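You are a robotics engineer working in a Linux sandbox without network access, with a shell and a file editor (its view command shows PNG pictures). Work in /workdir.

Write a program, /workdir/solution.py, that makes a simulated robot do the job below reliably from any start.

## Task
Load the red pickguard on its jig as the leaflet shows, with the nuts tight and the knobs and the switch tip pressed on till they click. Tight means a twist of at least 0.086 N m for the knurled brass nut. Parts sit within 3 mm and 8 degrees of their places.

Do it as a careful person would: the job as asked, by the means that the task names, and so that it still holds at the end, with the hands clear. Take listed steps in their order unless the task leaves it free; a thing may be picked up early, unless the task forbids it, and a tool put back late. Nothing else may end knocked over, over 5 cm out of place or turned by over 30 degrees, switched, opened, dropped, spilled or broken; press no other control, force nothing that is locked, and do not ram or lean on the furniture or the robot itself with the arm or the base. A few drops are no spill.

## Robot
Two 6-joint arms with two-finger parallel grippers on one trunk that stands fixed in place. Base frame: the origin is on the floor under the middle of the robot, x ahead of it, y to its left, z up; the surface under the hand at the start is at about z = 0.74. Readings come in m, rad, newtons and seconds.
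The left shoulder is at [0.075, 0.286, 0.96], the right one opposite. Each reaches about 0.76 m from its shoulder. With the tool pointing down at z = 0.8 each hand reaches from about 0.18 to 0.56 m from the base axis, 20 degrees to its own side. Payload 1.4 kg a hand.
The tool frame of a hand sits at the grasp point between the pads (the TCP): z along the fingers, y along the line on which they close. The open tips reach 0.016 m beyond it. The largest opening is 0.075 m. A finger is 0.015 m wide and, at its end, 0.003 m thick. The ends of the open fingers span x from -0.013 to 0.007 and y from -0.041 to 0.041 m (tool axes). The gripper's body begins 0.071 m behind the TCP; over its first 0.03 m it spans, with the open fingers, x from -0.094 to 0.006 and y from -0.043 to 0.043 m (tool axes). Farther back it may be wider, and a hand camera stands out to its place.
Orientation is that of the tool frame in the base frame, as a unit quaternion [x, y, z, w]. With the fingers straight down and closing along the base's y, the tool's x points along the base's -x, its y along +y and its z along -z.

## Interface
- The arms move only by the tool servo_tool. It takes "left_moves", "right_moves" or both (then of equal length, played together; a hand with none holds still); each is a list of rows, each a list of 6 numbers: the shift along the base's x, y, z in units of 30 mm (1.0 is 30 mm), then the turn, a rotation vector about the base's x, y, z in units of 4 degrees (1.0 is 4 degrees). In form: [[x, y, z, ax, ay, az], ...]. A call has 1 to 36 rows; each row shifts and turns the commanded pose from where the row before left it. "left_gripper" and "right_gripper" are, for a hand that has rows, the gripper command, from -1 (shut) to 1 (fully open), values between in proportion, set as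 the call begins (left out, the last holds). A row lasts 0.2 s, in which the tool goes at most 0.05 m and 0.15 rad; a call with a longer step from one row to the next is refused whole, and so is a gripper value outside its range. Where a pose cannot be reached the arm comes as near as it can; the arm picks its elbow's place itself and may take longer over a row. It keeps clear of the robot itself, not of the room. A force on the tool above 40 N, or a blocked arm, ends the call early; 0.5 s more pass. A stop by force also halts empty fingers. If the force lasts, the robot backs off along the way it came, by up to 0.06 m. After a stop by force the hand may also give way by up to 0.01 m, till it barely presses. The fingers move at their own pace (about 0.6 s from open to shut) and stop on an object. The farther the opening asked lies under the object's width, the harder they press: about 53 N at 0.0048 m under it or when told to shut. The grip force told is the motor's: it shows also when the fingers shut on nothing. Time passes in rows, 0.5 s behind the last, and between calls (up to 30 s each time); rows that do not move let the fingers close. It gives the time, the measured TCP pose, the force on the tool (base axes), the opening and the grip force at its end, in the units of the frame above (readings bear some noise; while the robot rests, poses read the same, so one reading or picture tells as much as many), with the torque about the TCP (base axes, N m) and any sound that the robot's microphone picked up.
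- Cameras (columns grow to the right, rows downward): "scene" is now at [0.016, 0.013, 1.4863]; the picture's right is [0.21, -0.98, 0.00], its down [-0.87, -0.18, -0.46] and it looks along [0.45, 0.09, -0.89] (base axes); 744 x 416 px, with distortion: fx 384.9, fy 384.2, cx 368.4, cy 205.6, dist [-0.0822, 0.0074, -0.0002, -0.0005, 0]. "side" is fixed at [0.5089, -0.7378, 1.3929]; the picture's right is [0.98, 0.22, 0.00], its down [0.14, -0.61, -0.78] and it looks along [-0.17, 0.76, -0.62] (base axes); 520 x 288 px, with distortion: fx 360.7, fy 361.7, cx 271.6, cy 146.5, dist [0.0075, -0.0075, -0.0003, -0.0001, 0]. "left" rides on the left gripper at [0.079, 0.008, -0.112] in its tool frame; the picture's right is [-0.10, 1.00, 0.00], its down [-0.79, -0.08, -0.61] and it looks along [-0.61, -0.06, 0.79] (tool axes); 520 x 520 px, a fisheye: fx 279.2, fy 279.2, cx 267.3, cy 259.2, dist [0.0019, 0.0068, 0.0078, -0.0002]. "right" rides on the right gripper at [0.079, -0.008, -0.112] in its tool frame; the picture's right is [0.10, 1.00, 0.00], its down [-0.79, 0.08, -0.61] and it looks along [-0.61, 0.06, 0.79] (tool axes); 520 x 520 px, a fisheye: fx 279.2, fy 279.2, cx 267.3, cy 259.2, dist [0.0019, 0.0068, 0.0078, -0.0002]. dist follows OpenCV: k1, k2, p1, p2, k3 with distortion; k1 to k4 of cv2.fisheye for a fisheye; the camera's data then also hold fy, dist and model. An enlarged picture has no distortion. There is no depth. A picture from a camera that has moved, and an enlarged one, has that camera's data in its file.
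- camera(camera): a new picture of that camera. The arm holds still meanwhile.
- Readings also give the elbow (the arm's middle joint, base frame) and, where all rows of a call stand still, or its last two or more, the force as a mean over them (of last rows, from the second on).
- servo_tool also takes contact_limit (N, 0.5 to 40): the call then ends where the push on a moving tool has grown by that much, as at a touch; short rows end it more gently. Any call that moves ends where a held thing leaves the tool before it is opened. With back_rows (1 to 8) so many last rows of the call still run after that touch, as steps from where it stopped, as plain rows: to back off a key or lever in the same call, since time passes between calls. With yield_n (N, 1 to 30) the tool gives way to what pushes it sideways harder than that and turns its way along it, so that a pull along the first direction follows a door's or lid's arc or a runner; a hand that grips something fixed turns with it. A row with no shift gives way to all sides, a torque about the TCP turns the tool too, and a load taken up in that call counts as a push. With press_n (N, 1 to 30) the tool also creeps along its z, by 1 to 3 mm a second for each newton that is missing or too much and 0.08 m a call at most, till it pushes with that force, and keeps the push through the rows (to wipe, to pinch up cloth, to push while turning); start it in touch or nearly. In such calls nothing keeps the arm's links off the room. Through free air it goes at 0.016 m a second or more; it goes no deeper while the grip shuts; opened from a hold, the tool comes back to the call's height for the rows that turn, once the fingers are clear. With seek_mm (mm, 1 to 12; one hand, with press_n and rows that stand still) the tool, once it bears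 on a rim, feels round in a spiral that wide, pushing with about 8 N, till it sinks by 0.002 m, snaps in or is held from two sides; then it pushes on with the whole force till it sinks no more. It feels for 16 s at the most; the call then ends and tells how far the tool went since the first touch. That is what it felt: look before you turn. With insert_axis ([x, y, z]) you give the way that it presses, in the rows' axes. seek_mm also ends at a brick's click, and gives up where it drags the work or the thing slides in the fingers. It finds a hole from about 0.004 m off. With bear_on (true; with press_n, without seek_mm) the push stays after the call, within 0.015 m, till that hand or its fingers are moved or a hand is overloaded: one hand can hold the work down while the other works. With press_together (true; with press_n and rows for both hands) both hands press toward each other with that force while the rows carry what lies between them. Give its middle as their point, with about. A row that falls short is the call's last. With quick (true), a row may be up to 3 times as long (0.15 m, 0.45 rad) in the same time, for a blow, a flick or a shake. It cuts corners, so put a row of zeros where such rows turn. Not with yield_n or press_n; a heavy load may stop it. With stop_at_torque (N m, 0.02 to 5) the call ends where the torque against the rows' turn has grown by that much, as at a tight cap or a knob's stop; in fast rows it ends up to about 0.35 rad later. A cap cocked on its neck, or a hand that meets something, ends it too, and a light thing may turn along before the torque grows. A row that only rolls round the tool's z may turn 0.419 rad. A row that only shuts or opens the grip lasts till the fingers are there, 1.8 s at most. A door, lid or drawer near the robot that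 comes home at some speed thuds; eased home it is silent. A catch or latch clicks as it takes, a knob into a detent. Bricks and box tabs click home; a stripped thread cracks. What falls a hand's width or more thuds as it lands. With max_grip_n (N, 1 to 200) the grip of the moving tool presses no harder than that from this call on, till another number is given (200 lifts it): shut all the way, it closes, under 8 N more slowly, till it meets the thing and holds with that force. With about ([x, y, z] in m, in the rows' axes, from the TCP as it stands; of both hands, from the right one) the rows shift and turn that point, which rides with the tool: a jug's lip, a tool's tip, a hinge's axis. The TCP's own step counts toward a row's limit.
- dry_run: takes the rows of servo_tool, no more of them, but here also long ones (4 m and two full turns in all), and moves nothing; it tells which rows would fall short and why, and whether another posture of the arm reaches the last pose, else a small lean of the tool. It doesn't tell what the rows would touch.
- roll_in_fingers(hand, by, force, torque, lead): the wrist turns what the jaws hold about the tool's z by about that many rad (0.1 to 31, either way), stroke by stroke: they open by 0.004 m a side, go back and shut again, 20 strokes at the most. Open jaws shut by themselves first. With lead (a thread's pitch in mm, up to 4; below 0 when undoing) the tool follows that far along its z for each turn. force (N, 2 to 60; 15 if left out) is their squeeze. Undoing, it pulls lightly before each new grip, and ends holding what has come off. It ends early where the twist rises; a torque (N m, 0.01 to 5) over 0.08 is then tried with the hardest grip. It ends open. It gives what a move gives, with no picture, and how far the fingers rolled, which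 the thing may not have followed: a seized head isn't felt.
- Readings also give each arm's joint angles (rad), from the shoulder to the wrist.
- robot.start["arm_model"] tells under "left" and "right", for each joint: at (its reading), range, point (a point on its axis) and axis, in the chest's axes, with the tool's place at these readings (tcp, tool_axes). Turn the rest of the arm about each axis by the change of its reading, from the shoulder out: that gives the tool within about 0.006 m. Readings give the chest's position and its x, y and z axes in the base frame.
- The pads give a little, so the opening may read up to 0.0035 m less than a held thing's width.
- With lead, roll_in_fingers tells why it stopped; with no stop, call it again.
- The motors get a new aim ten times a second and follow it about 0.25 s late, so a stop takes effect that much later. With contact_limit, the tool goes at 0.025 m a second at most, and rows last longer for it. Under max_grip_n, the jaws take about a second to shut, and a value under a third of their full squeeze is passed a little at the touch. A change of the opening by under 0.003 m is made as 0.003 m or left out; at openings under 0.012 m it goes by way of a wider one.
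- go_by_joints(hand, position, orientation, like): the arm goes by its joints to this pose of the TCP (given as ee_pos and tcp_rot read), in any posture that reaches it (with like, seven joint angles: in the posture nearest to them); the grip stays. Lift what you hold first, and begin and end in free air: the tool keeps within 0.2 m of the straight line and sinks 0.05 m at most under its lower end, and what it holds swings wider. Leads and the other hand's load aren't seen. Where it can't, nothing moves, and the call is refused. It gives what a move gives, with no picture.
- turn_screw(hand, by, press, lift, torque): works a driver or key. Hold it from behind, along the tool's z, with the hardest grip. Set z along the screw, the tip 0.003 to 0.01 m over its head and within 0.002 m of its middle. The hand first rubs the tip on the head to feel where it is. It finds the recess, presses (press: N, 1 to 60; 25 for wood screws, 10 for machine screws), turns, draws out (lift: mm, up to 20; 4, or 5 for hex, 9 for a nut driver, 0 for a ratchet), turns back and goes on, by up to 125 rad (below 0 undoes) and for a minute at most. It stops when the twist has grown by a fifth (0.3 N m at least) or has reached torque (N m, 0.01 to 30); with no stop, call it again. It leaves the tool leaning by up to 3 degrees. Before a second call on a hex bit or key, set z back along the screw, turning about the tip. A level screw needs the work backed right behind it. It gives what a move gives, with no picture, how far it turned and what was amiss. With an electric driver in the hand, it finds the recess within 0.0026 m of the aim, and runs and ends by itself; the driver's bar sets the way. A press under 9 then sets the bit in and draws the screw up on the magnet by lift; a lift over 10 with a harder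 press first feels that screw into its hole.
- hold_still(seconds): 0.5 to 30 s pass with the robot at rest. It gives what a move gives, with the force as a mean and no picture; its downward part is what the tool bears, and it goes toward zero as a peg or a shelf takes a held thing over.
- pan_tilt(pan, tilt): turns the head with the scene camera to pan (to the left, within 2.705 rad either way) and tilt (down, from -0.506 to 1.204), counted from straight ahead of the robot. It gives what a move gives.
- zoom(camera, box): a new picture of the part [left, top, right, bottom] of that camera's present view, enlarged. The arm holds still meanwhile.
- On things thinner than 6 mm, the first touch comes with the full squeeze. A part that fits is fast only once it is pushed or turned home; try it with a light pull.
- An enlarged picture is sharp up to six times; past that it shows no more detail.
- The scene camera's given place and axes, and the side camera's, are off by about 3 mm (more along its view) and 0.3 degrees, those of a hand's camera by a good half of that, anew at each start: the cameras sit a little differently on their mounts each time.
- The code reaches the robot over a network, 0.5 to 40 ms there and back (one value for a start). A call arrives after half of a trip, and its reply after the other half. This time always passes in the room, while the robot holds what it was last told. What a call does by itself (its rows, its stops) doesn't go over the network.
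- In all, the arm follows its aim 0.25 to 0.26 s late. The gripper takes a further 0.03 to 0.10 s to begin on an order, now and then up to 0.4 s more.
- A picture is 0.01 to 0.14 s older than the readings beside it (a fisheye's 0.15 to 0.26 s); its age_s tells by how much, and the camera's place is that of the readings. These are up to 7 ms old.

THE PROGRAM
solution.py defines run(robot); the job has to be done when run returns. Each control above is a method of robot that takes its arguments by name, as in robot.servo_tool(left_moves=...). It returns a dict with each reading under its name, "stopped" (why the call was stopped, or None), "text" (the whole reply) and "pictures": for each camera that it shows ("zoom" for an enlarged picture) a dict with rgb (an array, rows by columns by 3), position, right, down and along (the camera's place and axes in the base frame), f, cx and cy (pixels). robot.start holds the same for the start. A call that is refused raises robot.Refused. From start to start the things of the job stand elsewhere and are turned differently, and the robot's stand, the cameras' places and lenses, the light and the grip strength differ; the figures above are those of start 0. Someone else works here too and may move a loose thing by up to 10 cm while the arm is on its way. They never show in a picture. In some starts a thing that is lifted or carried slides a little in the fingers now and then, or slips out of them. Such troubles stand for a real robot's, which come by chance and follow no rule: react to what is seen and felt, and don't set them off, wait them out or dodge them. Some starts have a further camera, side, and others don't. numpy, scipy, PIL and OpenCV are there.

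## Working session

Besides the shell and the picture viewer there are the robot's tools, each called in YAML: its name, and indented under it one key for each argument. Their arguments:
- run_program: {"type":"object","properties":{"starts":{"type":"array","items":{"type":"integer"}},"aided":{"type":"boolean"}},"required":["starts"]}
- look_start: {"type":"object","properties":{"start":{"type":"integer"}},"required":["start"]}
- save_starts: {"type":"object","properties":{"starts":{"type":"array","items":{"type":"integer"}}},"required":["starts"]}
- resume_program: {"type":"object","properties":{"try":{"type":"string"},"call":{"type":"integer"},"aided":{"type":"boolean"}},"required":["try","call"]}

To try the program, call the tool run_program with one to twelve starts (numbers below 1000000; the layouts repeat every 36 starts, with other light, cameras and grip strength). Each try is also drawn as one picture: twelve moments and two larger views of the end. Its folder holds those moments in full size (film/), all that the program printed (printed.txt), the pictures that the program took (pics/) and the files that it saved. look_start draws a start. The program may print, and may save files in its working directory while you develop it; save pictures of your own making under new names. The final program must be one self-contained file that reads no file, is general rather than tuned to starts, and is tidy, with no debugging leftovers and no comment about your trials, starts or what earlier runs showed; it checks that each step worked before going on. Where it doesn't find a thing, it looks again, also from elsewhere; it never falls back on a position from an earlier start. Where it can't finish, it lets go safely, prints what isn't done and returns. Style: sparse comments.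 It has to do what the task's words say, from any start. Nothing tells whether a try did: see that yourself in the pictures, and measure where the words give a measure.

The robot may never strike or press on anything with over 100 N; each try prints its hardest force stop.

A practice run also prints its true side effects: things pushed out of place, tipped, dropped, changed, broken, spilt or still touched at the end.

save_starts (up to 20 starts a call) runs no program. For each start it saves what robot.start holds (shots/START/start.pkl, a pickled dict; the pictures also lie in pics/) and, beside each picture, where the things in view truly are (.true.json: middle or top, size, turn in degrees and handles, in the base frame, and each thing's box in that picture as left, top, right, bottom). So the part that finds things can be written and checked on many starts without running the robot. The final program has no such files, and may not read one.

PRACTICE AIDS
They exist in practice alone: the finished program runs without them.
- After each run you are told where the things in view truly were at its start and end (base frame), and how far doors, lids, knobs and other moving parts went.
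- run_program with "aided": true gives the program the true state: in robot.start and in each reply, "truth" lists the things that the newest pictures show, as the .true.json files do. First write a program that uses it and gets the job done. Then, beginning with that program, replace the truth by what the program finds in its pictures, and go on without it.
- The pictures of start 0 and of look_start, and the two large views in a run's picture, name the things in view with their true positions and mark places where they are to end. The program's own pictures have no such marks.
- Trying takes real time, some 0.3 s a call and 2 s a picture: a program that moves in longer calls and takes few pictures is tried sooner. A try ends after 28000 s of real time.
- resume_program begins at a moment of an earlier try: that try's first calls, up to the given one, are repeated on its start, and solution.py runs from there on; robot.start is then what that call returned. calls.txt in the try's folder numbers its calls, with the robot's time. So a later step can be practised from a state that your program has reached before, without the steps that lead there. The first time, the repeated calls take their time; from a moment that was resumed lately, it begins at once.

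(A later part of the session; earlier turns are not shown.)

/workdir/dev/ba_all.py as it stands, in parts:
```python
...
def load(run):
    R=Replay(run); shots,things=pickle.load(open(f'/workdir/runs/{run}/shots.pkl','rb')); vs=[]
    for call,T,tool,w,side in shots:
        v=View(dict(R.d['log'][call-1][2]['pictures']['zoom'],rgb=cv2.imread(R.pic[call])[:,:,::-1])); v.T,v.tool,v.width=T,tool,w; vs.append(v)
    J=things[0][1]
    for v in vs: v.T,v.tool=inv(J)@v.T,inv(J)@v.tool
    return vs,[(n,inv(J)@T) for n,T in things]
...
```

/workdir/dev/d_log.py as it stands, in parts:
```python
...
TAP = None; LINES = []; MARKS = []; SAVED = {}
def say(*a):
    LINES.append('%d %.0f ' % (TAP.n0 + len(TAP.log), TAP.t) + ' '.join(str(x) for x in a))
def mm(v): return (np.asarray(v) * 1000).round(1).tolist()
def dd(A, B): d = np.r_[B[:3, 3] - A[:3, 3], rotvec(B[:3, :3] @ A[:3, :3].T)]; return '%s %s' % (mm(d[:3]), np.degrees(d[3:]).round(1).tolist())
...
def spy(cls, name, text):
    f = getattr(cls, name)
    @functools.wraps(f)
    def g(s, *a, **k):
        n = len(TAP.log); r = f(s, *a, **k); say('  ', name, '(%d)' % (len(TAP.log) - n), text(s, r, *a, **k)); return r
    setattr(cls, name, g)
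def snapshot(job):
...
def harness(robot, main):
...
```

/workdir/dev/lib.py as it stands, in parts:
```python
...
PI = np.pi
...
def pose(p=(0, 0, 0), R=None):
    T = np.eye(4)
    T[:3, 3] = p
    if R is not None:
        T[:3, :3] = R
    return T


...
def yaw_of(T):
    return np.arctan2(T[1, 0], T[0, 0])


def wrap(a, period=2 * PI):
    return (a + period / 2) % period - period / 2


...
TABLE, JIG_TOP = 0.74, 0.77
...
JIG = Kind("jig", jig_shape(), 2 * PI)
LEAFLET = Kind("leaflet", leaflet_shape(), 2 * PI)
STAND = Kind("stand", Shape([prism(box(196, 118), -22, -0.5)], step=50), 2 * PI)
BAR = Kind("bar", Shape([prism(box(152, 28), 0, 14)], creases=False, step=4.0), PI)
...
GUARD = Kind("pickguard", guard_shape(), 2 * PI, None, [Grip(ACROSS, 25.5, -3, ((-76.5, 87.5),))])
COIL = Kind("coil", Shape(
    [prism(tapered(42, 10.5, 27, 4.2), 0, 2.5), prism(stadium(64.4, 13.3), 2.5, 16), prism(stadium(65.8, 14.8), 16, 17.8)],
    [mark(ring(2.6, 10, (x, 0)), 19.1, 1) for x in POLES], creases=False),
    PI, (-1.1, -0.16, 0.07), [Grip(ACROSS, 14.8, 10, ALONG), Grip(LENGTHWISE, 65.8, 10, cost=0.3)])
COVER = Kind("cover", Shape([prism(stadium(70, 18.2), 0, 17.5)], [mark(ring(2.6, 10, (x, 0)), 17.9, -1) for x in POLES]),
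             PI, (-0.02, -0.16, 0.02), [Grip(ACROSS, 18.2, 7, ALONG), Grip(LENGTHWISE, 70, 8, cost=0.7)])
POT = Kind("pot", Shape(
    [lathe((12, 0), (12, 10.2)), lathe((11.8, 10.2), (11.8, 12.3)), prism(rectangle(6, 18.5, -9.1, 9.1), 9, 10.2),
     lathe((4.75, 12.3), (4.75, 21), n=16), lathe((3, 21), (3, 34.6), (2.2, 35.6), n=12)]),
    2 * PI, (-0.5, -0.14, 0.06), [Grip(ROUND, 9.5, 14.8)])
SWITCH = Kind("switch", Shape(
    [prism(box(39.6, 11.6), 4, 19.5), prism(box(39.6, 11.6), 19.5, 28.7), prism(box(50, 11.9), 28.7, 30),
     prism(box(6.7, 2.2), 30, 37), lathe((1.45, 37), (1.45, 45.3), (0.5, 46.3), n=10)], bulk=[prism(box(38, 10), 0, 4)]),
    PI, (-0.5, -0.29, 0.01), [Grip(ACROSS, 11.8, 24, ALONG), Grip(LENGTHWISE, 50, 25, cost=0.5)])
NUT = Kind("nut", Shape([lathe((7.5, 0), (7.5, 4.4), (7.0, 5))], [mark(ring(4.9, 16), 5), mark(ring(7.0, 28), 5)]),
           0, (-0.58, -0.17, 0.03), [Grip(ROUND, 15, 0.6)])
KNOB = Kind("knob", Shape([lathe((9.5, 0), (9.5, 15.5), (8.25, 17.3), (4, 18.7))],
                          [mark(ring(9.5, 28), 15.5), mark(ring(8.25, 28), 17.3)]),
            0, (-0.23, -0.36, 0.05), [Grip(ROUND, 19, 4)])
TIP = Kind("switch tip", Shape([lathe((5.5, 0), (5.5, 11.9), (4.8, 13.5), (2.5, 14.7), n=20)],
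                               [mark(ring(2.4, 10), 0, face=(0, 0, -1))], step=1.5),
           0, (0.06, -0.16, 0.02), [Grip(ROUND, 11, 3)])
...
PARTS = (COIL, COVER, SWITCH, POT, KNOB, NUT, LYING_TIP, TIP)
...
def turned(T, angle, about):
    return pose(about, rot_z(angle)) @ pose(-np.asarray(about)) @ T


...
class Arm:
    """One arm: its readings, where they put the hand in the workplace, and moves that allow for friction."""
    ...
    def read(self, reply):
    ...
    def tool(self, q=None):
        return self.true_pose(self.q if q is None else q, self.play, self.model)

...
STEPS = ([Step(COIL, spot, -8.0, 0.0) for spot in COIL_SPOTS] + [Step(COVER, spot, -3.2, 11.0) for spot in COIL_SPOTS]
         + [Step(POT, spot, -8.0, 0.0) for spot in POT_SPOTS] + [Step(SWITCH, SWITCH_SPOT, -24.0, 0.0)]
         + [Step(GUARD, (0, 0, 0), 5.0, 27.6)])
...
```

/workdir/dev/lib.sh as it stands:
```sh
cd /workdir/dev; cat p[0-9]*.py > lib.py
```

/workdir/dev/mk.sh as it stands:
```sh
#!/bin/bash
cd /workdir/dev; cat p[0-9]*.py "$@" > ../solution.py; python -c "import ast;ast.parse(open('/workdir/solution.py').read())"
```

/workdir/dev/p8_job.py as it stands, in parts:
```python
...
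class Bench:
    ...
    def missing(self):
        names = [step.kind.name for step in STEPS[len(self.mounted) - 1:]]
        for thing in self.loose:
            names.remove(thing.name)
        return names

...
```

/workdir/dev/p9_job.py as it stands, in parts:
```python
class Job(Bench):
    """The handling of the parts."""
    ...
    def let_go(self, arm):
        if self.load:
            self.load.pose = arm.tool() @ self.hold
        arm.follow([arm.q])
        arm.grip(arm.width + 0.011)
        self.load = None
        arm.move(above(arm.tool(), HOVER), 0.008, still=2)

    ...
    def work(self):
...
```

```bash
cd /workdir/dev && cat p9_job.py d_log.py d_spy.py d_truth.py res.py fake.py last.py t7.py
```

```text
class Job(Bench):
    """The handling of the parts."""

    def free_spots(self, kind, relief, turns, count=16):
        pts = np.mgrid[self.low[0] + 0.035:self.high[0] - 0.15:0.01, self.low[1] + 0.075:self.high[1] - 0.07:0.01].reshape(2, -1).T
        cells = map_cells(pts)
        room = cv2.distanceTransform((relief.heights < TABLE + 0.002).astype(np.uint8), cv2.DIST_L2, 5)[cells[:, 0], cells[:, 1]] * CELL
        room = np.minimum(room, 0.06) * (pts[:, 0] > SLAB_HIGH[0] + 0.05) - np.linalg.norm(kind.shape.corners[:, :2], axis=1).max()
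        spots = []
        while room.max() > 0.005 and len(spots) < count:
            spots.append(pts[room.argmax()])
            room[np.linalg.norm(pts - spots[-1], axis=1) < 0.07] = 0
        return np.array([flat_pose(x, y, TABLE, a) for x, y in spots for a in turns]).reshape(-1, 4, 4)

    def plan(self, thing, step, seat):
        """The next carry that brings a part nearer to its seat; one that lies is first stood up."""
        kind, relief = thing.kind, self.relief(thing, self.beneath(seat))
        grasps = upright_grasps(kind)
        spots = self.free_spots(kind, relief, np.arange(0, kind.period or 0.1, PI / 12 if kind.period == PI else PI / 6))
        if kind.upright:
            tilts = np.radians([0, -8, 8, -15, 15])
            leaning = [pose((0, 0, -(kind.upright.shape.corners @ R[2]).min() - 0.0015), R)
                       for R in (rot(tilt * unit(rotvec(kind.rest[:3, :3]))) for tilt in tilts)]
            places = self.free_spots(kind.upright, relief, np.arange(0, 2 * PI, PI / 9), 9)
            goals = (places[:, None] @ leaning).reshape(-1, 4, 4) @ inv(kind.rest)
            costs = np.tile(4 * tilts ** 2, len(places))[:, None]
            leg = plan_legs(self.arms, grasps, thing.pose, goals, spots, relief, lambda arm: costs)
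            return leg._replace(goal=above(leg.goal, 0.0015)) if leg and leg.final else leg
        spare = max(0.0, 1 - step.seat - min(grip.tips for grip in kind.grips)) * MM
        goals = np.array([seat @ pose((0, 0, spare), rot_z(a)) for a in np.arange(0, 2 * PI - 0.01, kind.period or PI / 12)])

        def room_to_turn(arm):
            return 0.4 * np.maximum(1.2 - np.nan_to_num(arm.rough_joints(goals[:, None] @ grasps.poses)[..., 5]), 0)

        leg = plan_legs(self.arms, grasps, thing.pose, goals, spots, relief, room_to_turn if kind is NUT else None)
        return leg._replace(goal=above(leg.goal, -spare)) if leg and leg.final else leg

    def pick(self, leg, thing):
        """Tells whether the part was picked up; not if it lies otherwise than was planned for."""
        arm, planned = leg.arm, thing.pose
        arm.drift = np.eye(4)
        self.travel(arm, above(thing.pose @ leg.grasp, HOVER), gape(leg.width))
        self.see_loose(arm, thing)
        if (np.abs(difference(planned, thing.pose)) > [0.008] * 3 + [0.2] * 3).any():
            return False
        T = thing.pose @ leg.grasp
        if leg.width > 0.06:
            clear = apply(thing.pose, thing.shape.corners)[:, 2].max() - hand_in(T[None], 0)[0, :, 2].min() + 0.004
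            arm.move(above(T, clear))
            arm.settle(above(T, clear))
            self.see_loose(arm, thing, 0.005)
            T = thing.pose @ leg.grasp
            arm.settle(above(T, clear), within=0.0007)
        arm.move(above(T, 0.004), 0.008)
        arm.move(T)
        arm.settle(T)
        arm.grip(0)
        if not leg.width - 0.004 < arm.width < leg.width + 0.002:
            raise Failed("the fingers did not close on the %s" % thing.name)
        hold = inv(arm.tool()) @ thing.pose
        self.load, self.hold = thing, shifted(hold, [0, inv(leg.grasp)[1, 3] - hold[1, 3], 0])
        arm.move(above(arm.tool(), HOVER), still=2)
        self.see_held(arm.picture(apply(arm.tool() @ self.hold, thing.shape.centre), thing.shape.radius + 0.008), True)
        return True

    def let_go(self, arm):
        if self.load:
            self.load.pose = arm.tool() @ self.hold
        arm.follow([arm.q])
        arm.grip(arm.width + 0.011)
        self.load = None
        arm.move(above(arm.tool(), HOVER), 0.008, still=2)

    def set_down(self, arm, goal):
        thing = self.load
        self.travel(arm, above(goal, HOVER) @ inv(self.hold))
        arm.move(above(goal, 0.003) @ inv(self.hold), 0.008)
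        arm.follow(arm.line(above(goal, -0.002) @ inv(self.hold), 0.003))
        self.let_go(arm)
        thing.pose = flat_pose(*thing.pose[:2, 3], TABLE, yaw_of(thing.pose))

    def stand_up(self, arm, goal):
        lying_thing, kind = self.load, self.load.kind
        self.load, self.hold = Thing(kind.upright, lying_thing.pose @ kind.rest), self.hold @ kind.rest
        self.loose[self.loose.index(lying_thing)] = self.load
        self.set_down(arm, goal @ kind.rest)

    def descend(self, arm, level, force):
        """Straight down till the part's base is at this level, with a push."""
        T = arm.tool()
        depth = (T @ self.hold)[2, 3] - level
        path = [arm.joints(above(T, -d)) for d in np.linspace(0, depth, int(abs(depth) / 0.003) + 3)[1:]]
        push = np.outer(np.linspace(0, 1, len(path)), arm.yielding([0, 0, -force], self.hold[:3, 3]))
        if not arm.follow(path, push, still=2):
            raise Failed("the %s arm was stopped" % arm.side)

    def beneath(self, seat):
        """The part that one with this seat goes onto."""
        near = [thing for thing in self.mounted[1:] if thing.kind is not GUARD and norm(thing.pose[:2, 3] - seat[:2, 3]) < 0.005]
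        return near[0] if near else None

    def insert(self, arm, step, seat):
        """Brings the held part into its pocket or onto the part beneath; gives where its seat proved to be."""
        thing, depth, target = self.load, (step.entry - step.seat) * MM, self.beneath(seat)
        relative = inv(target.seat) @ seat if target else None
        reach, radius = thing.shape.radius if thing.kind.period else 0.0, thing.shape.radius + 0.035
        goal = above(seat, depth)
        self.travel(arm, above(goal, 0.02) @ inv(self.hold))
        arm.move(above(goal, 0.009) @ inv(self.hold), still=2)
        self.sight(arm, goal[:3, 3], radius, target, True)
        for offset in (0, 0.5, -0.5, 0, 1.0, -1.0, 1.6, -1.6, 0):
            arm.settle(goal, self.hold, 0.0008, reach, 0.003)
            view = self.sight(arm, goal[:3, 3], radius, target)
            seat = target.pose @ relative if target else seat
            goal = above(seat, depth)
            aim = shifted(goal, unit((goal[:3, 3] - view.T[:3, 3]) * [1, 1, 0]) * offset * MM)
            arm.settle(aim, self.hold, 0.0004, reach, 0.002, 8)
            if arm.feel(aim, self.hold, reach, 0.002):
                self.descend(arm, *((seat[2, 3] + 0.002, 0.0) if thing.kind is NUT else (seat[2, 3] - 0.001, 1.5)))
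                drift = arm.drift
                self.sight(arm, goal[:3, 3], radius)
                if thing.kind is not NUT:
                    arm.drift = drift
                if goal[2, 3] - thing.pose[2, 3] > min(0.6 * depth, depth - 0.005):
                    return seat
            arm.move(above(goal, 0.005) @ inv(self.hold))
        raise Failed("the %s does not go into its place" % thing.name)

    def press(self, arm):
        """Pushes the held part on, harder and harder, till it clicks."""
        for force in (5, 9, 13, 17, 21, 26, 31):
            if "snap" in arm.heard or "click" in arm.heard:
                return
            self.descend(arm, (arm.tool() @ self.hold)[2, 3] - 0.002, force)
        if "snap" not in arm.heard and "click" not in arm.heard:
            raise Failed("the %s does not click" % self.load.name)

    def screw(self, arm, seat):
        """Starts the held nut on its thread, then turns it stroke by stroke till it is tight."""
        nut, axis = self.load, np.r_[seat[:2, 3], JIG_TOP + GUARD_TOP + 0.002]
        arm.feel(above(seat, -0.002), self.hold, 0.0, 0.002, 6)
        T, angles = arm.tool(), -0.07 * np.arange(1, 50)
        tools = np.array([turned(T, a, axis) for a in angles])
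        free = np.isfinite(ease(arm, tools, 0.015, self.relief(self.beneath(seat)), 0.006)) & (joint_margin(arm.rough_joints(tools)) > 0.07)
        arm.swing(T, axis, angles[max(0, np.r_[free, False].argmin() - 1)], 4.0)
        self.let_go(arm)
        nut.pose = seat
        arm, first, angle = longest_stroke(self.arms, axis, 0.015, self.relief(nut, self.beneath(seat)), arm)
        self.travel(arm, above(first, HOVER), 0.027)
        arm.move(above(first, 0.003))
        chunks, earlier = int(np.ceil(angle / 0.42)), []
        for _ in range(int(60 / angle) + 2):
            arm.settle(first, reach=0.0)
            view = self.sight(arm, axis, 0.04)
            nut.pose = fit_thing(view, nut, self.things(), [0.0004, 0.0004, 0.003] + [0.01] * 3, (14, 9, 5, 3)).pose
            arm.settle(first, within=0.0007, reach=0.0)
            arm.grip(0)
            if not 0.011 < arm.width < 0.017:
                raise Failed("the fingers did not close on the nut")
            T, twists = above(first, (arm.tool() - first)[2, 3]), np.full(chunks, np.nan)
            usual = np.nan_to_num(np.nanmedian(earlier, 0), nan=0.1) if len(earlier) > 1 else np.full(chunks, 0.1)
            for i in range(chunks):
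                if not arm.swing(turned(T, -i * angle / chunks, axis), axis, -angle / chunks, 4.0):
                    break
                twists[i] = arm.twist
                if arm.twist > usual[i] + TIGHT and arm.steady_twist() > usual[i] + TIGHT:
                    return arm
            earlier.append(twists)
            arm.follow([arm.q])
            arm.grip(0.027)
            back = wrap(yaw_of(first) - yaw_of(arm.tool()) - angle / 2) + angle / 2
            arm.swing(above(turned(first, -back, axis), 0.002), axis, back)
        raise Failed("the nut does not get tight")

    def lay_guard(self, arm, seat):
        point, inner = apply(seat, [-0.04, 0.02, 0.02]), pose((-0.03, -0.02, 0))
        self.travel(arm, above(seat, 0.045) @ inv(self.hold))
        self.sight(arm, point, 0.2, wide=True)
        for height, within in ((0.034, 0.001), (0.027, 0.0006), (0.017, 0.0006), (0.012, 0.0004)):
            arm.move(above(seat, height) @ inv(self.hold), 0.004, still=2)
            self.sight(arm, point, 0.2)
            arm.settle(above(seat, height) @ inner, self.hold @ inner, within, 0.1)
            self.sight(arm, point, 0.2)
        arm.move(above(seat, -0.002) @ inv(self.hold), 0.002, still=2)
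        self.sight(arm, point, 0.2)

    def check_seated(self, arm, thing, seat):
        """Looks at the part that was just let go, and counts it as done if it sits in its place."""
        thing.pose = thing.seat = seat
        view = self.sight(arm, seat[:3, 3], thing.shape.radius + 0.035)
        fit = fit_thing(view, thing, self.things(), [0.001, 0.001, 0.002] + [0.03] * 3, (14, 9, 5, 3, 2.5))
        miss = difference(seat, fit.pose)
        if fit.support < 0.3 or norm(miss[:3]) > 0.0025 or norm(miss[3:5]) > 0.08:
            thing.pose = fit.pose
            raise Failed("the %s does not sit in its place" % thing.name)
        thing.pose = above(seat, miss[2] * (not thing.kind.period or thing.kind is GUARD))
        self.refit(view, thing)
        self.loose.remove(thing)
        self.mounted.append(thing)

    def mount(self, arm, step, seat):
        thing, arm.heard = self.load, ""
        if step.kind is GUARD:
            self.lay_guard(arm, seat)
        else:
            seat = self.insert(arm, step, seat)
        if step.kind is NUT:
            arm = self.screw(arm, seat)
            seat = above(seat, GUARD_TOP - step.seat * MM)
        elif step.kind in (KNOB, TIP):
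            self.press(arm)
        self.let_go(arm)
        self.check_seated(arm, thing, seat)

    def do(self, step):
        seat = self.jig.pose @ flat_pose(step.spot[0] * MM, step.spot[1] * MM, step.seat * MM, np.radians(step.spot[2]))
        handled = None
        for _ in range(8):
            parts = sorted((thing for thing in self.loose if thing.name == step.kind.name),
                           key=lambda thing: (thing is not handled, thing.pose[0, 3]))
            plans = ((thing, self.plan(thing, step, seat)) for thing in parts)
            handled, leg = next((pair for pair in plans if pair[1]), (None, None))
            if leg is None:
                raise Failed("the %s is %s" % (step.kind.name, "out of reach" if parts else "not to be found"))
            if not self.pick(leg, handled):
                continue
            if not leg.final:
                self.set_down(leg.arm, leg.goal)
            elif handled.kind.upright:
                self.stand_up(leg.arm, leg.goal)
            else:
                return self.mount(leg.arm, step, leg.goal)
        raise Failed("the %s can't be brought to the jig" % step.kind.name)

    def free_hand(self):
        """Puts down what the hand still holds, and takes the hand up."""
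        arm = self.active
        if arm is None:
            return
        arm.resync()
        if self.load and arm.width > 0.004 and "left the tool" not in str(arm.stop):
            arm.move(above(arm.tool(), 0.02), 0.006)
            relief = self.relief()
            spots = self.free_spots(self.load.kind, relief, np.arange(0, 2 * PI, PI / 12))
            costs = ease(arm, spots @ inv(self.hold), arm.width, relief) if len(spots) else [np.inf]
            if np.isfinite(min(costs)):
                return self.set_down(arm, spots[np.argmin(costs)])
            raise Failed("there is no room to put the %s down" % self.load.name)
        self.load = None
        self.let_go(arm)

    def prepare(self):
        for arm in self.arms:
            arm.follow(eased(arm.q, PARKED[arm.side], arm.side))
        self.find_jig()
        self.survey()
        for arm in self.arms:
            self.calibrate(arm)
        self.look_round()

    def work(self):
        self.prepare()
        failures = 0
        while len(self.mounted) <= len(STEPS):
            try:
                if failures:
                    self.free_hand()
                    self.survey()
                    self.look_round()
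                self.do(STEPS[len(self.mounted) - 1])
                failures = 0
            except (Failed, self.robot.Refused) as failure:
                print("Trouble:", failure)
                failures += 1
                if failures > 2:
                    raise
        self.park()


# ---- development harness ----
import pickle, time, traceback, functools, os
np.set_printoptions(precision=1, suppress=True, linewidth=220)
class Tap:
    def __init__(s, robot):
        s._r = robot; s.start = robot.start; s.Refused = robot.Refused; s.log = []; s.t = 0; s.truth = robot.start.get('truth'); s.n0 = 0
    def __getattr__(s, name):
        def call(**kw):
            r = getattr(s._r, name)(**kw); s.t = r.get('time', s.t); s.truth = r.get('truth') or s.truth
            d = {k: v for k, v in r.items() if k not in ('pictures', 'truth')}
< truncated 57 characters >() if k != 'rgb'} for c, p in r.get('pictures', {}).items()}
            s.log.append((name, kw, d))
            odd = [l for l in r.get('text', '').split('\n') if not l.startswith(('left_', 'right_', 'time', 'chest', 'head', 'left joints', 'right joints', 'stops so far'))]
            if odd and name not in ('zoom', 'camera', 'dry_run'): say('!', name, ' | '.join(odd)[:330])
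            return r
        return call
TAP = None; LINES = []; MARKS = []; SAVED = {}
def say(*a):
    LINES.append('%d %.0f ' % (TAP.n0 + len(TAP.log), TAP.t) + ' '.join(str(x) for x in a))
def mm(v): return (np.asarray(v) * 1000).round(1).tolist()
def dd(A, B): d = np.r_[B[:3, 3] - A[:3, 3], rotvec(B[:3, :3] @ A[:3, :3].T)]; return '%s %s' % (mm(d[:3]), np.degrees(d[3:]).round(1).tolist())
_fit_pose = fit_pose
def fit_pose(views, edges, start, prior, *a, **k):
    f = _fit_pose(views, edges, start, prior, *a, **k)
    import sys; who = sys._getframe(1).f_code.co_name
    if who not in QUIET:
        say('   fit', who, 'sup %.2f n %d' % (f.support, f.count), dd(prior, f.pose))
        for v in views:
            if getattr(v, 'call', None): MARKS.append((v.call, who, v.project(apply(f.pose, edges(v, f.pose)[:, :3])).astype(np.float32)))
    return f
QUIET = set()
_init = View.__init__
def _vinit(s, data):
    _init(s, data); s.call = len(TAP.log) if TAP and list(data.get('along')) != [0, 0, -1] else None
View.__init__ = _vinit
def spy(cls, name, text):
    f = getattr(cls, name)
    @functools.wraps(f)
    def g(s, *a, **k):
        n = len(TAP.log); r = f(s, *a, **k); say('  ', name, '(%d)' % (len(TAP.log) - n), text(s, r, *a, **k)); return r
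    setattr(cls, name, g)
def snapshot(job):
    st = dict(job.__dict__); st.pop('robot'); st.pop('ground', None)
    class P(pickle.Pickler):
        def persistent_id(s, o):
            if isinstance(o, Tap): return ('tap',)
            if isinstance(o, Kind): return ('kind', o.name)
            if isinstance(o, Shape): return ('shape', [k.name for k in KINDS if k.shape is o][0])
            if isinstance(o, Arm) and not s.inner: return ('arm', o.side, {k: v for k, v in o.__dict__.items() if k not in ('robot', 'reply')})
            if isinstance(o, Thing): return ('thing', id(o), o.kind.name, {k: v for k, v in o.__dict__.items() if k not in ('kind', 'shape')})
    import io; b = io.BytesIO(); p = P(b); p.inner = False; st['ground'] = cv2.imencode('.png', np.clip((job.ground - 0.7) * 1e4, 0, 60000).astype(np.uint16))[1]; p.dump(st); SAVED[TAP.n0 + len(TAP.log)] = b.getvalue()
def restore(job, blob):
    import io; seen = {}
    class U(pickle.Unpickler):
        def persistent_load(s, p):
            K = {k.name: k for k in KINDS}
            if p[0] == 'tap': return TAP
            if p[0] == 'kind': return K[p[1]]
            if p[0] == 'shape': return K[p[1]].shape
            if p[0] == 'arm':
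                if p[1] not in seen: a = seen[p[1]] = Arm(TAP, p[1]); a.__dict__.update(p[2])
                return seen[p[1]]
            if p[1] not in seen: t = seen[p[1]] = Thing(K[p[2]], None); t.__dict__.update(p[3])
            return seen[p[1]]
    job.__dict__.update(U(io.BytesIO(blob)).load()); job.ground = (cv2.imdecode(job.ground, -1) * 1e-4 + 0.7).astype(np.float32)
KINDS = (JIG, GUARD, COIL, COVER, POT, SWITCH, NUT, KNOB, TIP)
def harness(robot, main):
    global TAP
    TAP = Tap(robot); t0 = time.time(); c0 = time.process_time()
    try: main(TAP)
    except BaseException: say('CRASH', traceback.format_exc()[-1500:]); print(LINES[-1][-150:])
    finally:
        say('real %.0f cpu %.0f' % (time.time() - t0, time.process_time() - c0)); print(LINES[-1])
        if type(robot).__name__ != 'Replay':
            open('trace.txt', 'w').write('\n'.join(LINES) + '\n')
            pickle.dump(dict(start=robot.start, first=TAP.start, n0=TAP.n0, log=TAP.log, marks=MARKS, saved=SAVED), open('log.pkl', 'wb'))
spy(Arm,'calibrate',lambda s,r,*a:'%.2f %s'%(r,(s.model*1000).round(0).astype(int).tolist() if len(a[0])>7 else ''))
spy(Arm,'settle',lambda s,r,T,hold=np.eye(4),*a,**k:'err %s at %s'%(mm(r),dd(T,s.tool()@hold)))
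spy(Arm,'move',lambda s,r,T,*a,**k:dd(T,s.tool()))
spy(Arm,'grip',lambda s,r,*a,**k:mm(s.width))
spy(Job,'descend',lambda s,r,arm,level,*a:'above %s F %s'%(mm((arm.tool()@s.hold)[2,3]-level),arm.reply[arm.side+'_ft_force']))
_feel=Arm.feel
def feel(s,goal,hold,*a,**k):
    st=Arm.step; T=[]
    def step(s,*a): st(s,*a); T.append('%.1f,%.1f,%.1f'%tuple(((s.tool()@hold)-goal)[:3,3]*1000))
    Arm.step=step
    try: r=_feel(s,goal,hold,*a,**k)
    finally: Arm.step=st
    say('   feel',r,' '.join(T),dd(goal,s.tool()@hold).split('] ')[1]); return r
Arm.feel=feel
spy(Job,'sight',lambda s,r,arm,p,*a:('part-point %s'%mm(s.load.pose[:3,3]-p)+' %.1f'%np.degrees(wrap(yaw_of(s.load.pose),PI/18)) if s.load.kind is not GUARD else 'guard '+dd(s.jig.pose,s.load.pose)) if s.load else '')
_pick=Job.pick
def pick(s,leg,thing):
    say('PICK',thing.kind.name,leg.arm.side,mm(thing.pose[:3,3]),'w',mm(leg.width),'lean %.0f'%np.degrees(np.arcsin(-leg.grasp[2,0])),'final' if leg.final else 'via %s'%mm(leg.goal[:2,3])); _pick(s,leg,thing)
Job.pick=pick
def relocate(self,truth):
    K={'coil':COIL,'cover':COVER,'potentiometer':POT,'switch':SWITCH,'nut':NUT,'knob':KNOB,'pickguard':GUARD}; seen=set(); self.loose=[]
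    for t in truth:
        k=K.get(t['name'].split()[-1]); key=tuple(t['centre'])
        if k is None or key in seen or (t['foot_top_z'][0]>0.745 and any(m.kind is k and norm(m.pose[:2,3]-key[:2])<0.008 for m in self.mounted)): continue
        seen.add(key); T=flat_pose(*t['centre'][:2],t['foot_top_z'][0],np.radians(t['yaw']+(90 if k is GUARD else 0)))
        if t['tilt']>5: say('TILTED',t)
        if k is POT: T=T@pose((-0.003,0,0))
        self.loose.append(Thing(k,self.scene_error@T)); self.loose[-1].pose=flat_pose(*self.loose[-1].pose[:2,3],T[2,3],yaw_of(T))
def recover(job):
    arm=job.active
    if arm:
        if job.load and arm.width>0.003:
            job.set_down(arm,job.free_spots(job.load,job.relief())[0]@pose(R=np.eye(3)) if 0 else min(job.free_spots(job.load,job.relief()),key=lambda T:norm(T[:2,3]-ARM_ROOT[arm.side][:2]-[0.33,0])+abs(wrap(yaw_of(T)-yaw_of(arm.tool()@job.hold)))))
        else:
            job.load=None; arm.resync(); arm.grip(arm.width+0.008); arm.move(above(arm.tool(),0.03))
    job.park(); job.scene_view(); relocate(job,job.robot.truth)
def survey(self):
    J=self.jig.pose[:3,3]; g=np.full(MAP_SIZE,TABLE,np.float32)
    X,Y=np.meshgrid(np.arange(MAP_SIZE[0])*CELL+MAP_LOW[0]-J[0],np.arange(MAP_SIZE[1])*CELL+MAP_LOW[1]-J[1],indexing='ij')
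    g[Y<-0.43]=TABLE+0.05; g[(Y<-0.42)&(X>0.11)]=TABLE+0.11; g[(Y>0.39)&(X>0.05)]=TABLE+0.08; g[(Y>0.39)&(X<=0.05)]=TABLE+0.012
    g[(X>-0.185)&(X<-0.153)&(Y>-0.31)&(Y<-0.158)]=TABLE+0.014
    L=(abs(Y)<0.21)&(X>0.15); g[L]=(TABLE+np.minimum((X-0.15)*2,0.3))[L]; g[X>0.365]=1.4; g[X<-0.225]=TABLE+0.003
    self.ground=g; relocate(self,self.robot.start['truth']+self.robot.truth)
    say('jig',mm(J),dd(self.jig.pose,inv(self.scene_error)@self.jig.pose),len(self.loose))
Job.survey=survey
# python res.py RUN CALL -> d_res.py with the job's state at that call
import sys,pickle,base64,zlib,numpy as np
run,call=sys.argv[1],int(sys.argv[2])
d=pickle.load(open(f'/workdir/runs/{run}/log.pkl','rb'))
print(sorted(d['saved']))
st=dict(d.get('first') or d['start']); st['pictures']={c:dict(p,rgb=np.zeros_like(p['rgb'])) for c,p in st['pictures'].items()}
b=base64.b64encode(zlib.compress(pickle.dumps((st,d['saved'][call],call)))).decode()
open('d_res.py','w').write('''
def resumed(robot):
    import base64,zlib
    st,blob,n0=pickle.loads(zlib.decompress(base64.b64decode(%r)))
    now=robot.start; robot.start=st; robot.n0=n0; robot.first=st
    job=Job(robot); restore(job,blob)
    for arm in job.arms:
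        if arm.side+'_ee_pos' in now: arm.read(now)
        arm.lost=True
    return job
'''%b)
# kinematic stand-in that only checks that the code runs (pictures come from a logged run or are blank)
import pickle,sys,glob,cv2,numpy as np,importlib.util
def load_solution(path='/workdir/solution.py'):
    spec=importlib.util.spec_from_file_location('sol',path); m=importlib.util.module_from_spec(spec); sys.modules['sol']=m; spec.loader.exec_module(m); return m
class Diverged(BaseException): pass
class Replay:
    fake=True
    class Refused(Exception): pass
    def __init__(s,run):
        s.d=pickle.load(open(f'/workdir/runs/{run}/log.pkl','rb')); s.start=s.d['start']; s.i=0
        s.files=[f for f in sorted(glob.glob(f'/workdir/runs/{run}/pics/*.png'),key=lambda f:int(f.split('/')[-1].split('_')[0])) if not f.split('/')[-1].startswith('000_')]
        s.pic={}; k=0
        n=sum(len(r['pictures']) for _,_,r in s.d['log']); k=len(s.files)-n
        for i,(name,kw,r) in enumerate(s.d['log']):
            for c in r['pictures']: s.pic[i+1]=s.files[k]; k+=1
    def __getattr__(s,name):
        def call(**kw):
            if s.i>=len(s.d['log']) or s.d['log'][s.i][0]!=name: raise Diverged(f'call {s.i+1}: {name}')
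            r=dict(s.d['log'][s.i][2]); s.i+=1
            r['pictures']={c:dict(p,rgb=cv2.imread(s.pic[s.i])[:,:,::-1]) for c,p in r['pictures'].items()}
            return r
        return call
def sheet(run,calls,cols=4,size=460,out='/workdir/pics/a.png',marks=True):
    from mont import mont
    R=Replay(run); ims=[]
    for c in calls:
        c=min(R.pic,key=lambda k:abs(k-c-0.1)); im=cv2.imread(R.pic[c]); k=size/im.shape[1]; im=cv2.resize(im,None,fx=k,fy=k,interpolation=cv2.INTER_AREA if k<1 else cv2.INTER_CUBIC)
        for j,(n,who,uv) in enumerate([m for m in R.d['marks'] if m[0]==c and marks]):
            for u in (uv+0.5)*k-0.5:
                if abs(u).max()<3000: cv2.circle(im,(int(u[0]*16),int(u[1]*16)),11,[(0,255,0),(255,0,255),(0,0,255),(255,255,0)][j%4],-1,cv2.LINE_AA,4)
        cv2.putText(im,str(c),(4,22),0,0.7,(0,255,255),2); ims.append(im)
    mont(ims,min(cols,len(ims)),out)
if __name__=='__main__':
    if sys.argv[1]=='replay':
        m=load_solution(); m.run(Replay(sys.argv[2])); open('/workdir/pics/trace.txt','w').write('\n'.join(m.LINES)+'\n')
    else: sheet(sys.argv[1],[int(x) for x in sys.argv[4:]],int(sys.argv[2]),int(sys.argv[3]))
import pickle,subprocess,sys
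run=sys.argv[1]; d=pickle.load(open(f'/workdir/runs/{run}/log.pkl','rb'))
p=[str(i+1) for i,(n,k,r) in enumerate(d['log']) if r['pictures']]
subprocess.run(['python','fake.py',run,sys.argv[2],sys.argv[3]]+eval('p['+sys.argv[4]+']'))
from fake import *
import json,time
m=load_solution()
from t2 import truth
class R:
    fake=True; Refused=Exception
    start=pickle.load(open('../shots/6/start.pkl','rb'))
for st in map(int,sys.argv[1:]):
    R.start=pickle.load(open(f'../shots/{st}/start.pkl','rb')); R.start['truth']=truth(st); m.TAP=m.Tap(R)
    job=m.Job(m.TAP); g=[t for t in truth(st) if 'guard' in t['name']][0]
    job.jig=m.Thing(m.JIG,m.flat_pose(g['centre'][0],g['centre'][1]-0.24,m.JIG_TOP,0)); job.mounted=[job.jig]; job.scene_error=np.eye(4); job.survey()
    print('\n',st,end=' ')
    for step in m.STEPS:
        seat=job.jig.pose@m.flat_pose(step.spot[0]*.001,step.spot[1]*.001,step.seat*.001,np.radians(step.spot[2]))
        spare=max(0,1-step.seat-min(g.tips for g in step.kind.grips))*.001; goals=np.array([seat@m.pose((0,0,spare),m.rot_z(a)) for a in np.arange(0,6.27,step.kind.period)])
        thing=min((t for t in job.loose if t.kind is step.kind),key=lambda t:t.pose[0,3]); G=m.upright_grasps(step.kind); out=[]; t0=time.time()
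        for i in range(4):
            relief=m.Relief(job.ground,[o for o in job.things() if o not in (thing,job.beneath(step,seat))])
            leg=m.plan_legs(job.arms,G,thing.pose,goals,job.free_spots(thing,relief),relief)
            if leg is None: out.append('NONE'); break
            a=leg.arm; a.q=m.PARKED[a.side]; q=a.joints(m.above(thing.pose@leg.grasp,m.HOVER)); p=m.route(a,q,job.relief(),0.03)
            out.append(f'{a.side[0]} w{leg.width*1000:.0f} L{np.degrees(np.arcsin(-leg.grasp[2,0])):.0f}'); thing.pose=leg.goal
            if leg.final: break
        job.loose.remove(thing); thing.pose=seat; job.mounted.append(thing); print(step.kind.name[:3],'>'.join(out),end=' | ')
```

```bash
cd /workdir/dev && cat > p9z_run.py <<'EOF'


def run(robot):
    job = Job(robot)
    try:
        job.work()
        print("Done: the pickguard is loaded.")
    except (Failed, robot.Refused) as failure:
        print("Stopped:", failure)
        job.withdraw()
        print("Not done:", ", ".join(step.kind.name for step in STEPS[max(len(job.mounted) - 1, 0):]) or "parking the arm")
EOF
python - <<'EOF'
import re
s=open('p9_job.py').read()
s=s.replace('''    def prepare(self):''','''    def withdraw(self):
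        for way_out in (self.free_hand, lambda: self.load and self.let_go(self.active), self.park):
            try:
                way_out()
            except (Failed, self.robot.Refused) as failure:
                print("Trouble:", failure)

    def prepare(self):''')
open('p9_job.py','w').write(s)
s=open('d_log.py').read()
s=s.replace("KINDS = (JIG, GUARD, COIL, COVER, POT, SWITCH, NUT, KNOB, TIP)","KINDS = (JIG, GUARD, LEAFLET, STAND, BAR) + PARTS")
s=s.replace("st = dict(job.__dict__); st.pop('robot'); st.pop('ground', None)","st = dict(job.__dict__); st.pop('robot'); st.pop('ground', None); st['wide'] = copy(job.wide); st['wide'].rgb = None; [st['wide'].__dict__.pop(k, 0) for k in ('tones', 'maps')]")
s=s.replace("who = sys._getframe(1).f_code.co_name\n","who = sys._getframe(1).f_code.co_name\n    if who == 'fit_thing': who = sys._getframe(2).f_code.co_name\n    if who == '<listcomp>': who = sys._getframe(3).f_code.co_name\n")
s=s.replace("QUIET = set()","QUIET = {'rate'}")
open('d_log.py','w').write(s)
EOF
cat > d_spy.py <<'EOF'
spy(Arm,'calibrate',lambda s,r,*a:'%.2f %s'%(r,(s.model*1000).round(0).astype(int).tolist() if len(a[0])>7 else ''))
spy(Arm,'settle',lambda s,r,T,hold=np.eye(4),*a,**k:'err %s at %s'%(mm(r),dd(T,s.tool()@hold)))
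spy(Arm,'move',lambda s,r,T,*a,**k:dd(T,s.tool()))
spy(Arm,'grip',lambda s,r,*a,**k:mm(s.width))
spy(Arm,'swing',lambda s,r,T,axis,angle,force=0,*a,**k:'%s %.2f twist %.2f w %s %s'%(r,angle,s.twist,mm(s.width),dd(turned(T,angle,axis),s.tool())))
spy(Arm,'steady_twist',lambda s,r:'%.3f'%r)
spy(Job,'descend',lambda s,r,arm,level,f:'f %s above %s z %s F %s %s'%(f,mm((arm.tool()@s.hold)[2,3]-level),mm((arm.tool()@s.hold)[2,3]-JIG_TOP),arm.reply[arm.side+'_ft_force'],arm.heard))
_feel=Arm.feel
def feel(s,goal,hold,*a,**k):
    st=Arm.step; T=[]
    def step(s,*a): st(s,*a); T.append('%.1f,%.1f,%.1f'%tuple(((s.tool()@hold)-goal)[:3,3]*1000))
    Arm.step=step
    try: r=_feel(s,goal,hold,*a,**k)
    finally: Arm.step=st
    say('   feel',r,' '.join(T),dd(goal,s.tool()@hold).split('] ')[1]); return r
Arm.feel=feel
spy(Job,'sight',lambda s,r,arm,p,*a,**k:('part-point %s'%mm(s.load.pose[:3,3]-p)+' %.1f'%np.degrees(wrap(yaw_of(s.load.pose),PI/18)) if s.load.kind is not GUARD else 'guard '+dd(s.jig.pose,s.load.pose)) if s.load else '')
def listing(s): return ' '.join('%s(%.0f,%.0f,%.0f|%.0f)'%(t.kind.name[:7],*t.pose[:3,3]*1000,np.degrees(yaw_of(t.pose))) for t in s.loose+list(s.fixtures.values()))+' MISSING %s'%s.missing()
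spy(Job,'survey',lambda s,r:'jig %s '%mm(s.jig.pose[:3,3])+listing(s))
spy(Job,'look_round',lambda s,r:listing(s))
spy(Job,'check_seated',lambda s,r,arm,t,seat:'SEATED %s %s'%(t.name,dd(seat,t.pose)))
_pick=Job.pick
def pick(s,leg,thing):
    say('PICK',thing.kind.name,leg.arm.side,mm(thing.pose[:3,3]),'w',mm(leg.width),'lean %.0f'%np.degrees(np.arcsin(-leg.grasp[2,0])),'final' if leg.final else 'via %s'%mm(leg.goal[:2,3])); return _pick(s,leg,thing)
Job.pick=pick
_do=Job.do
def do(s,step):
    snapshot(s); say('STEP',len(s.mounted),step.kind.name)
    try: return _do(s,step)
    except Exception as e: say('FAILED',repr(e)); raise
Job.do=do
_print=print
def print(*a):
    if a[0]!=LINES[-1] and a[0]!=LINES[-1][-150:]: say('PRINT',*a); a=(TAP.n0+len(TAP.log),)+a
    _print(*a)
EOF
cat > d_main.py <<'EOF'
_run=run
def run(robot): harness(robot,_run)
EOF
./mk.sh d_log.py d_spy.py d_main.py; bash lib.sh; python -c "
import time;t=time.time()
import lib;print(time.time()-t)"; cat t2.py; sed -n 1,60p t20.py; python -m pyflakes lib.py 2>/dev/null | head
```

```text
1.126296043395996
import json,glob,numpy as np
from p0_kin import *
def truth(st):
    out={}
    for f in glob.glob(f'/workdir/shots/{st}/pics/*.true.json'):
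        for t in json.load(open(f))['things']: out[(t['name'],tuple(t['centre']))]=t
    return list(out.values())
if __name__=='__main__':
  for st in range(18):
    T=truth(st); g=[t for t in T if 'pickguard' in t['name']][0]; J=np.array(g['centre'][:2])+[0,-0.24]
    d=lambda p,k:norm(np.array(p[:2])-ARM_ROOT[k][:2])
    far=sorted([(round(min(d(t['centre'],k) for k in SIDES),3),t['name'].split()[-1],t['centre'][:2],int(t['yaw'])) for t in T])[::-1][:2]
    near=min(T,key=lambda t:t['centre'][0])
    print(st,len(T),'J',J.round(2),'coil1 L/R %.2f %.2f'%tuple(d(J+[.082,.034],k) for k in SIDES),'pot1 %.2f %.2f'%tuple(d(J+[-.038,-.039],k) for k in SIDES),far,near['name'].split()[-1],near['centre'][:2])
from sv import *
import time
np.set_printoptions(precision=2,suppress=True,linewidth=200)
m=load_solution('/workdir/dev/lib.py'); ims=[]
for st in map(int,sys.argv[1:]):
    vs=scene_views(m,st); J=jig_of(m,vs); t0=time.time(); lo,hi=J[:2,3]+[-0.225,-0.425],J[:2,3]+[0.35,0.4]
    f=m.level_view(vs[1:],m.TABLE,lo-0.02,hi+0.04,0.001)
    known=[m.Thing(m.JIG,J)]
    for kind,T,turns,reach in ((m.GUARD,J@m.pose((0,0.24,-0.008)),np.arange(-12,13)*0.03,0.1),(m.LEAFLET,J@m.pose((0.18,0.0,-0.03)),np.arange(-6,7)*0.02,0.14),(m.BAR,J@m.flat_pose(-0.17,-0.235,-0.03,np.pi/2),np.arange(-8,9)*0.04,0.12)):
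        th=m.Thing(kind,T); E=lambda v,T:m.visible_edges(v,th,T,known)
        s,T=m.best_shift(f,[m.turned(T,a,T[:3,3]) for a in turns],E,reach,2)
        fit=m.fit_pose([f],E,T,T,m.world_prior(T,[0.005,0.005,0.0005],[0.002,0.002,0.05]),(6,4,2.5,2.5)); th.pose=fit.pose; known.append(th)
        if fit.support<0.4: print(st,kind.name,'%.2f %.2f'%(s,fit.support),fit.count,(fit.pose-J)[:3,3]*1000,'%.2f'%m.yaw_of(fit.pose))
    wood=m.wood_tone(f,known[0]); want=['coil','cover','pot','nut','knob']*3+['switch','switch tip']
    F=m.find_parts(vs[1:],lo,hi,want,known,wood)
    for t in F: want.remove(t.name)
    if want: F+=m.find_parts(vs[1:],known[-1].pose[:2,3]-0.09,known[-1].pose[:2,3]+0.09,want,known+F,wood,known[-1])
    im=f.rgb[:,:,::-1].copy(); TR=truth(st); err=[]
    for t in F:
        c=t.pose[:2,3]+(t.pose[:2,0]*0.003 if t.kind is m.POT else 0)
        tr=[x for x in TR if np.hypot(*(x['centre'][:2]-c))<0.015]
        if tr:
            err.append(np.r_[(c-tr[0]['centre'][:2])*1000,np.degrees(m.wrap(m.yaw_of(t.pose)-np.radians(tr[0]['yaw']),t.kind.period or 1e-6))])
            if tr[0]['name'].split()[-1][:3]!=t.name[:3]: print('WRONG',t.name,tr[0])
        cs,_=cv2.findContours(m.silhouette(f,t.shape,t.pose),cv2.RETR_EXTERNAL,cv2.CHAIN_APPROX_NONE); cv2.drawContours(im,cs,-1,(0,255,0),1)
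        cv2.putText(im,t.name[-4:],tuple(int(x) for x in cs[0][0,0]-[0,3]),0,0.45,(0,255,255),1)
    err=np.array(err); print(st,len(F),'%.0fs'%(time.time()-t0),err.mean(0),np.abs(err-err.mean(0)).max(0),' '.join('%s%.1f'%(t.name[-3:],t.merit) for t in F)); ims.append(im)
mont(ims[:4],2,scale=0.85)
```

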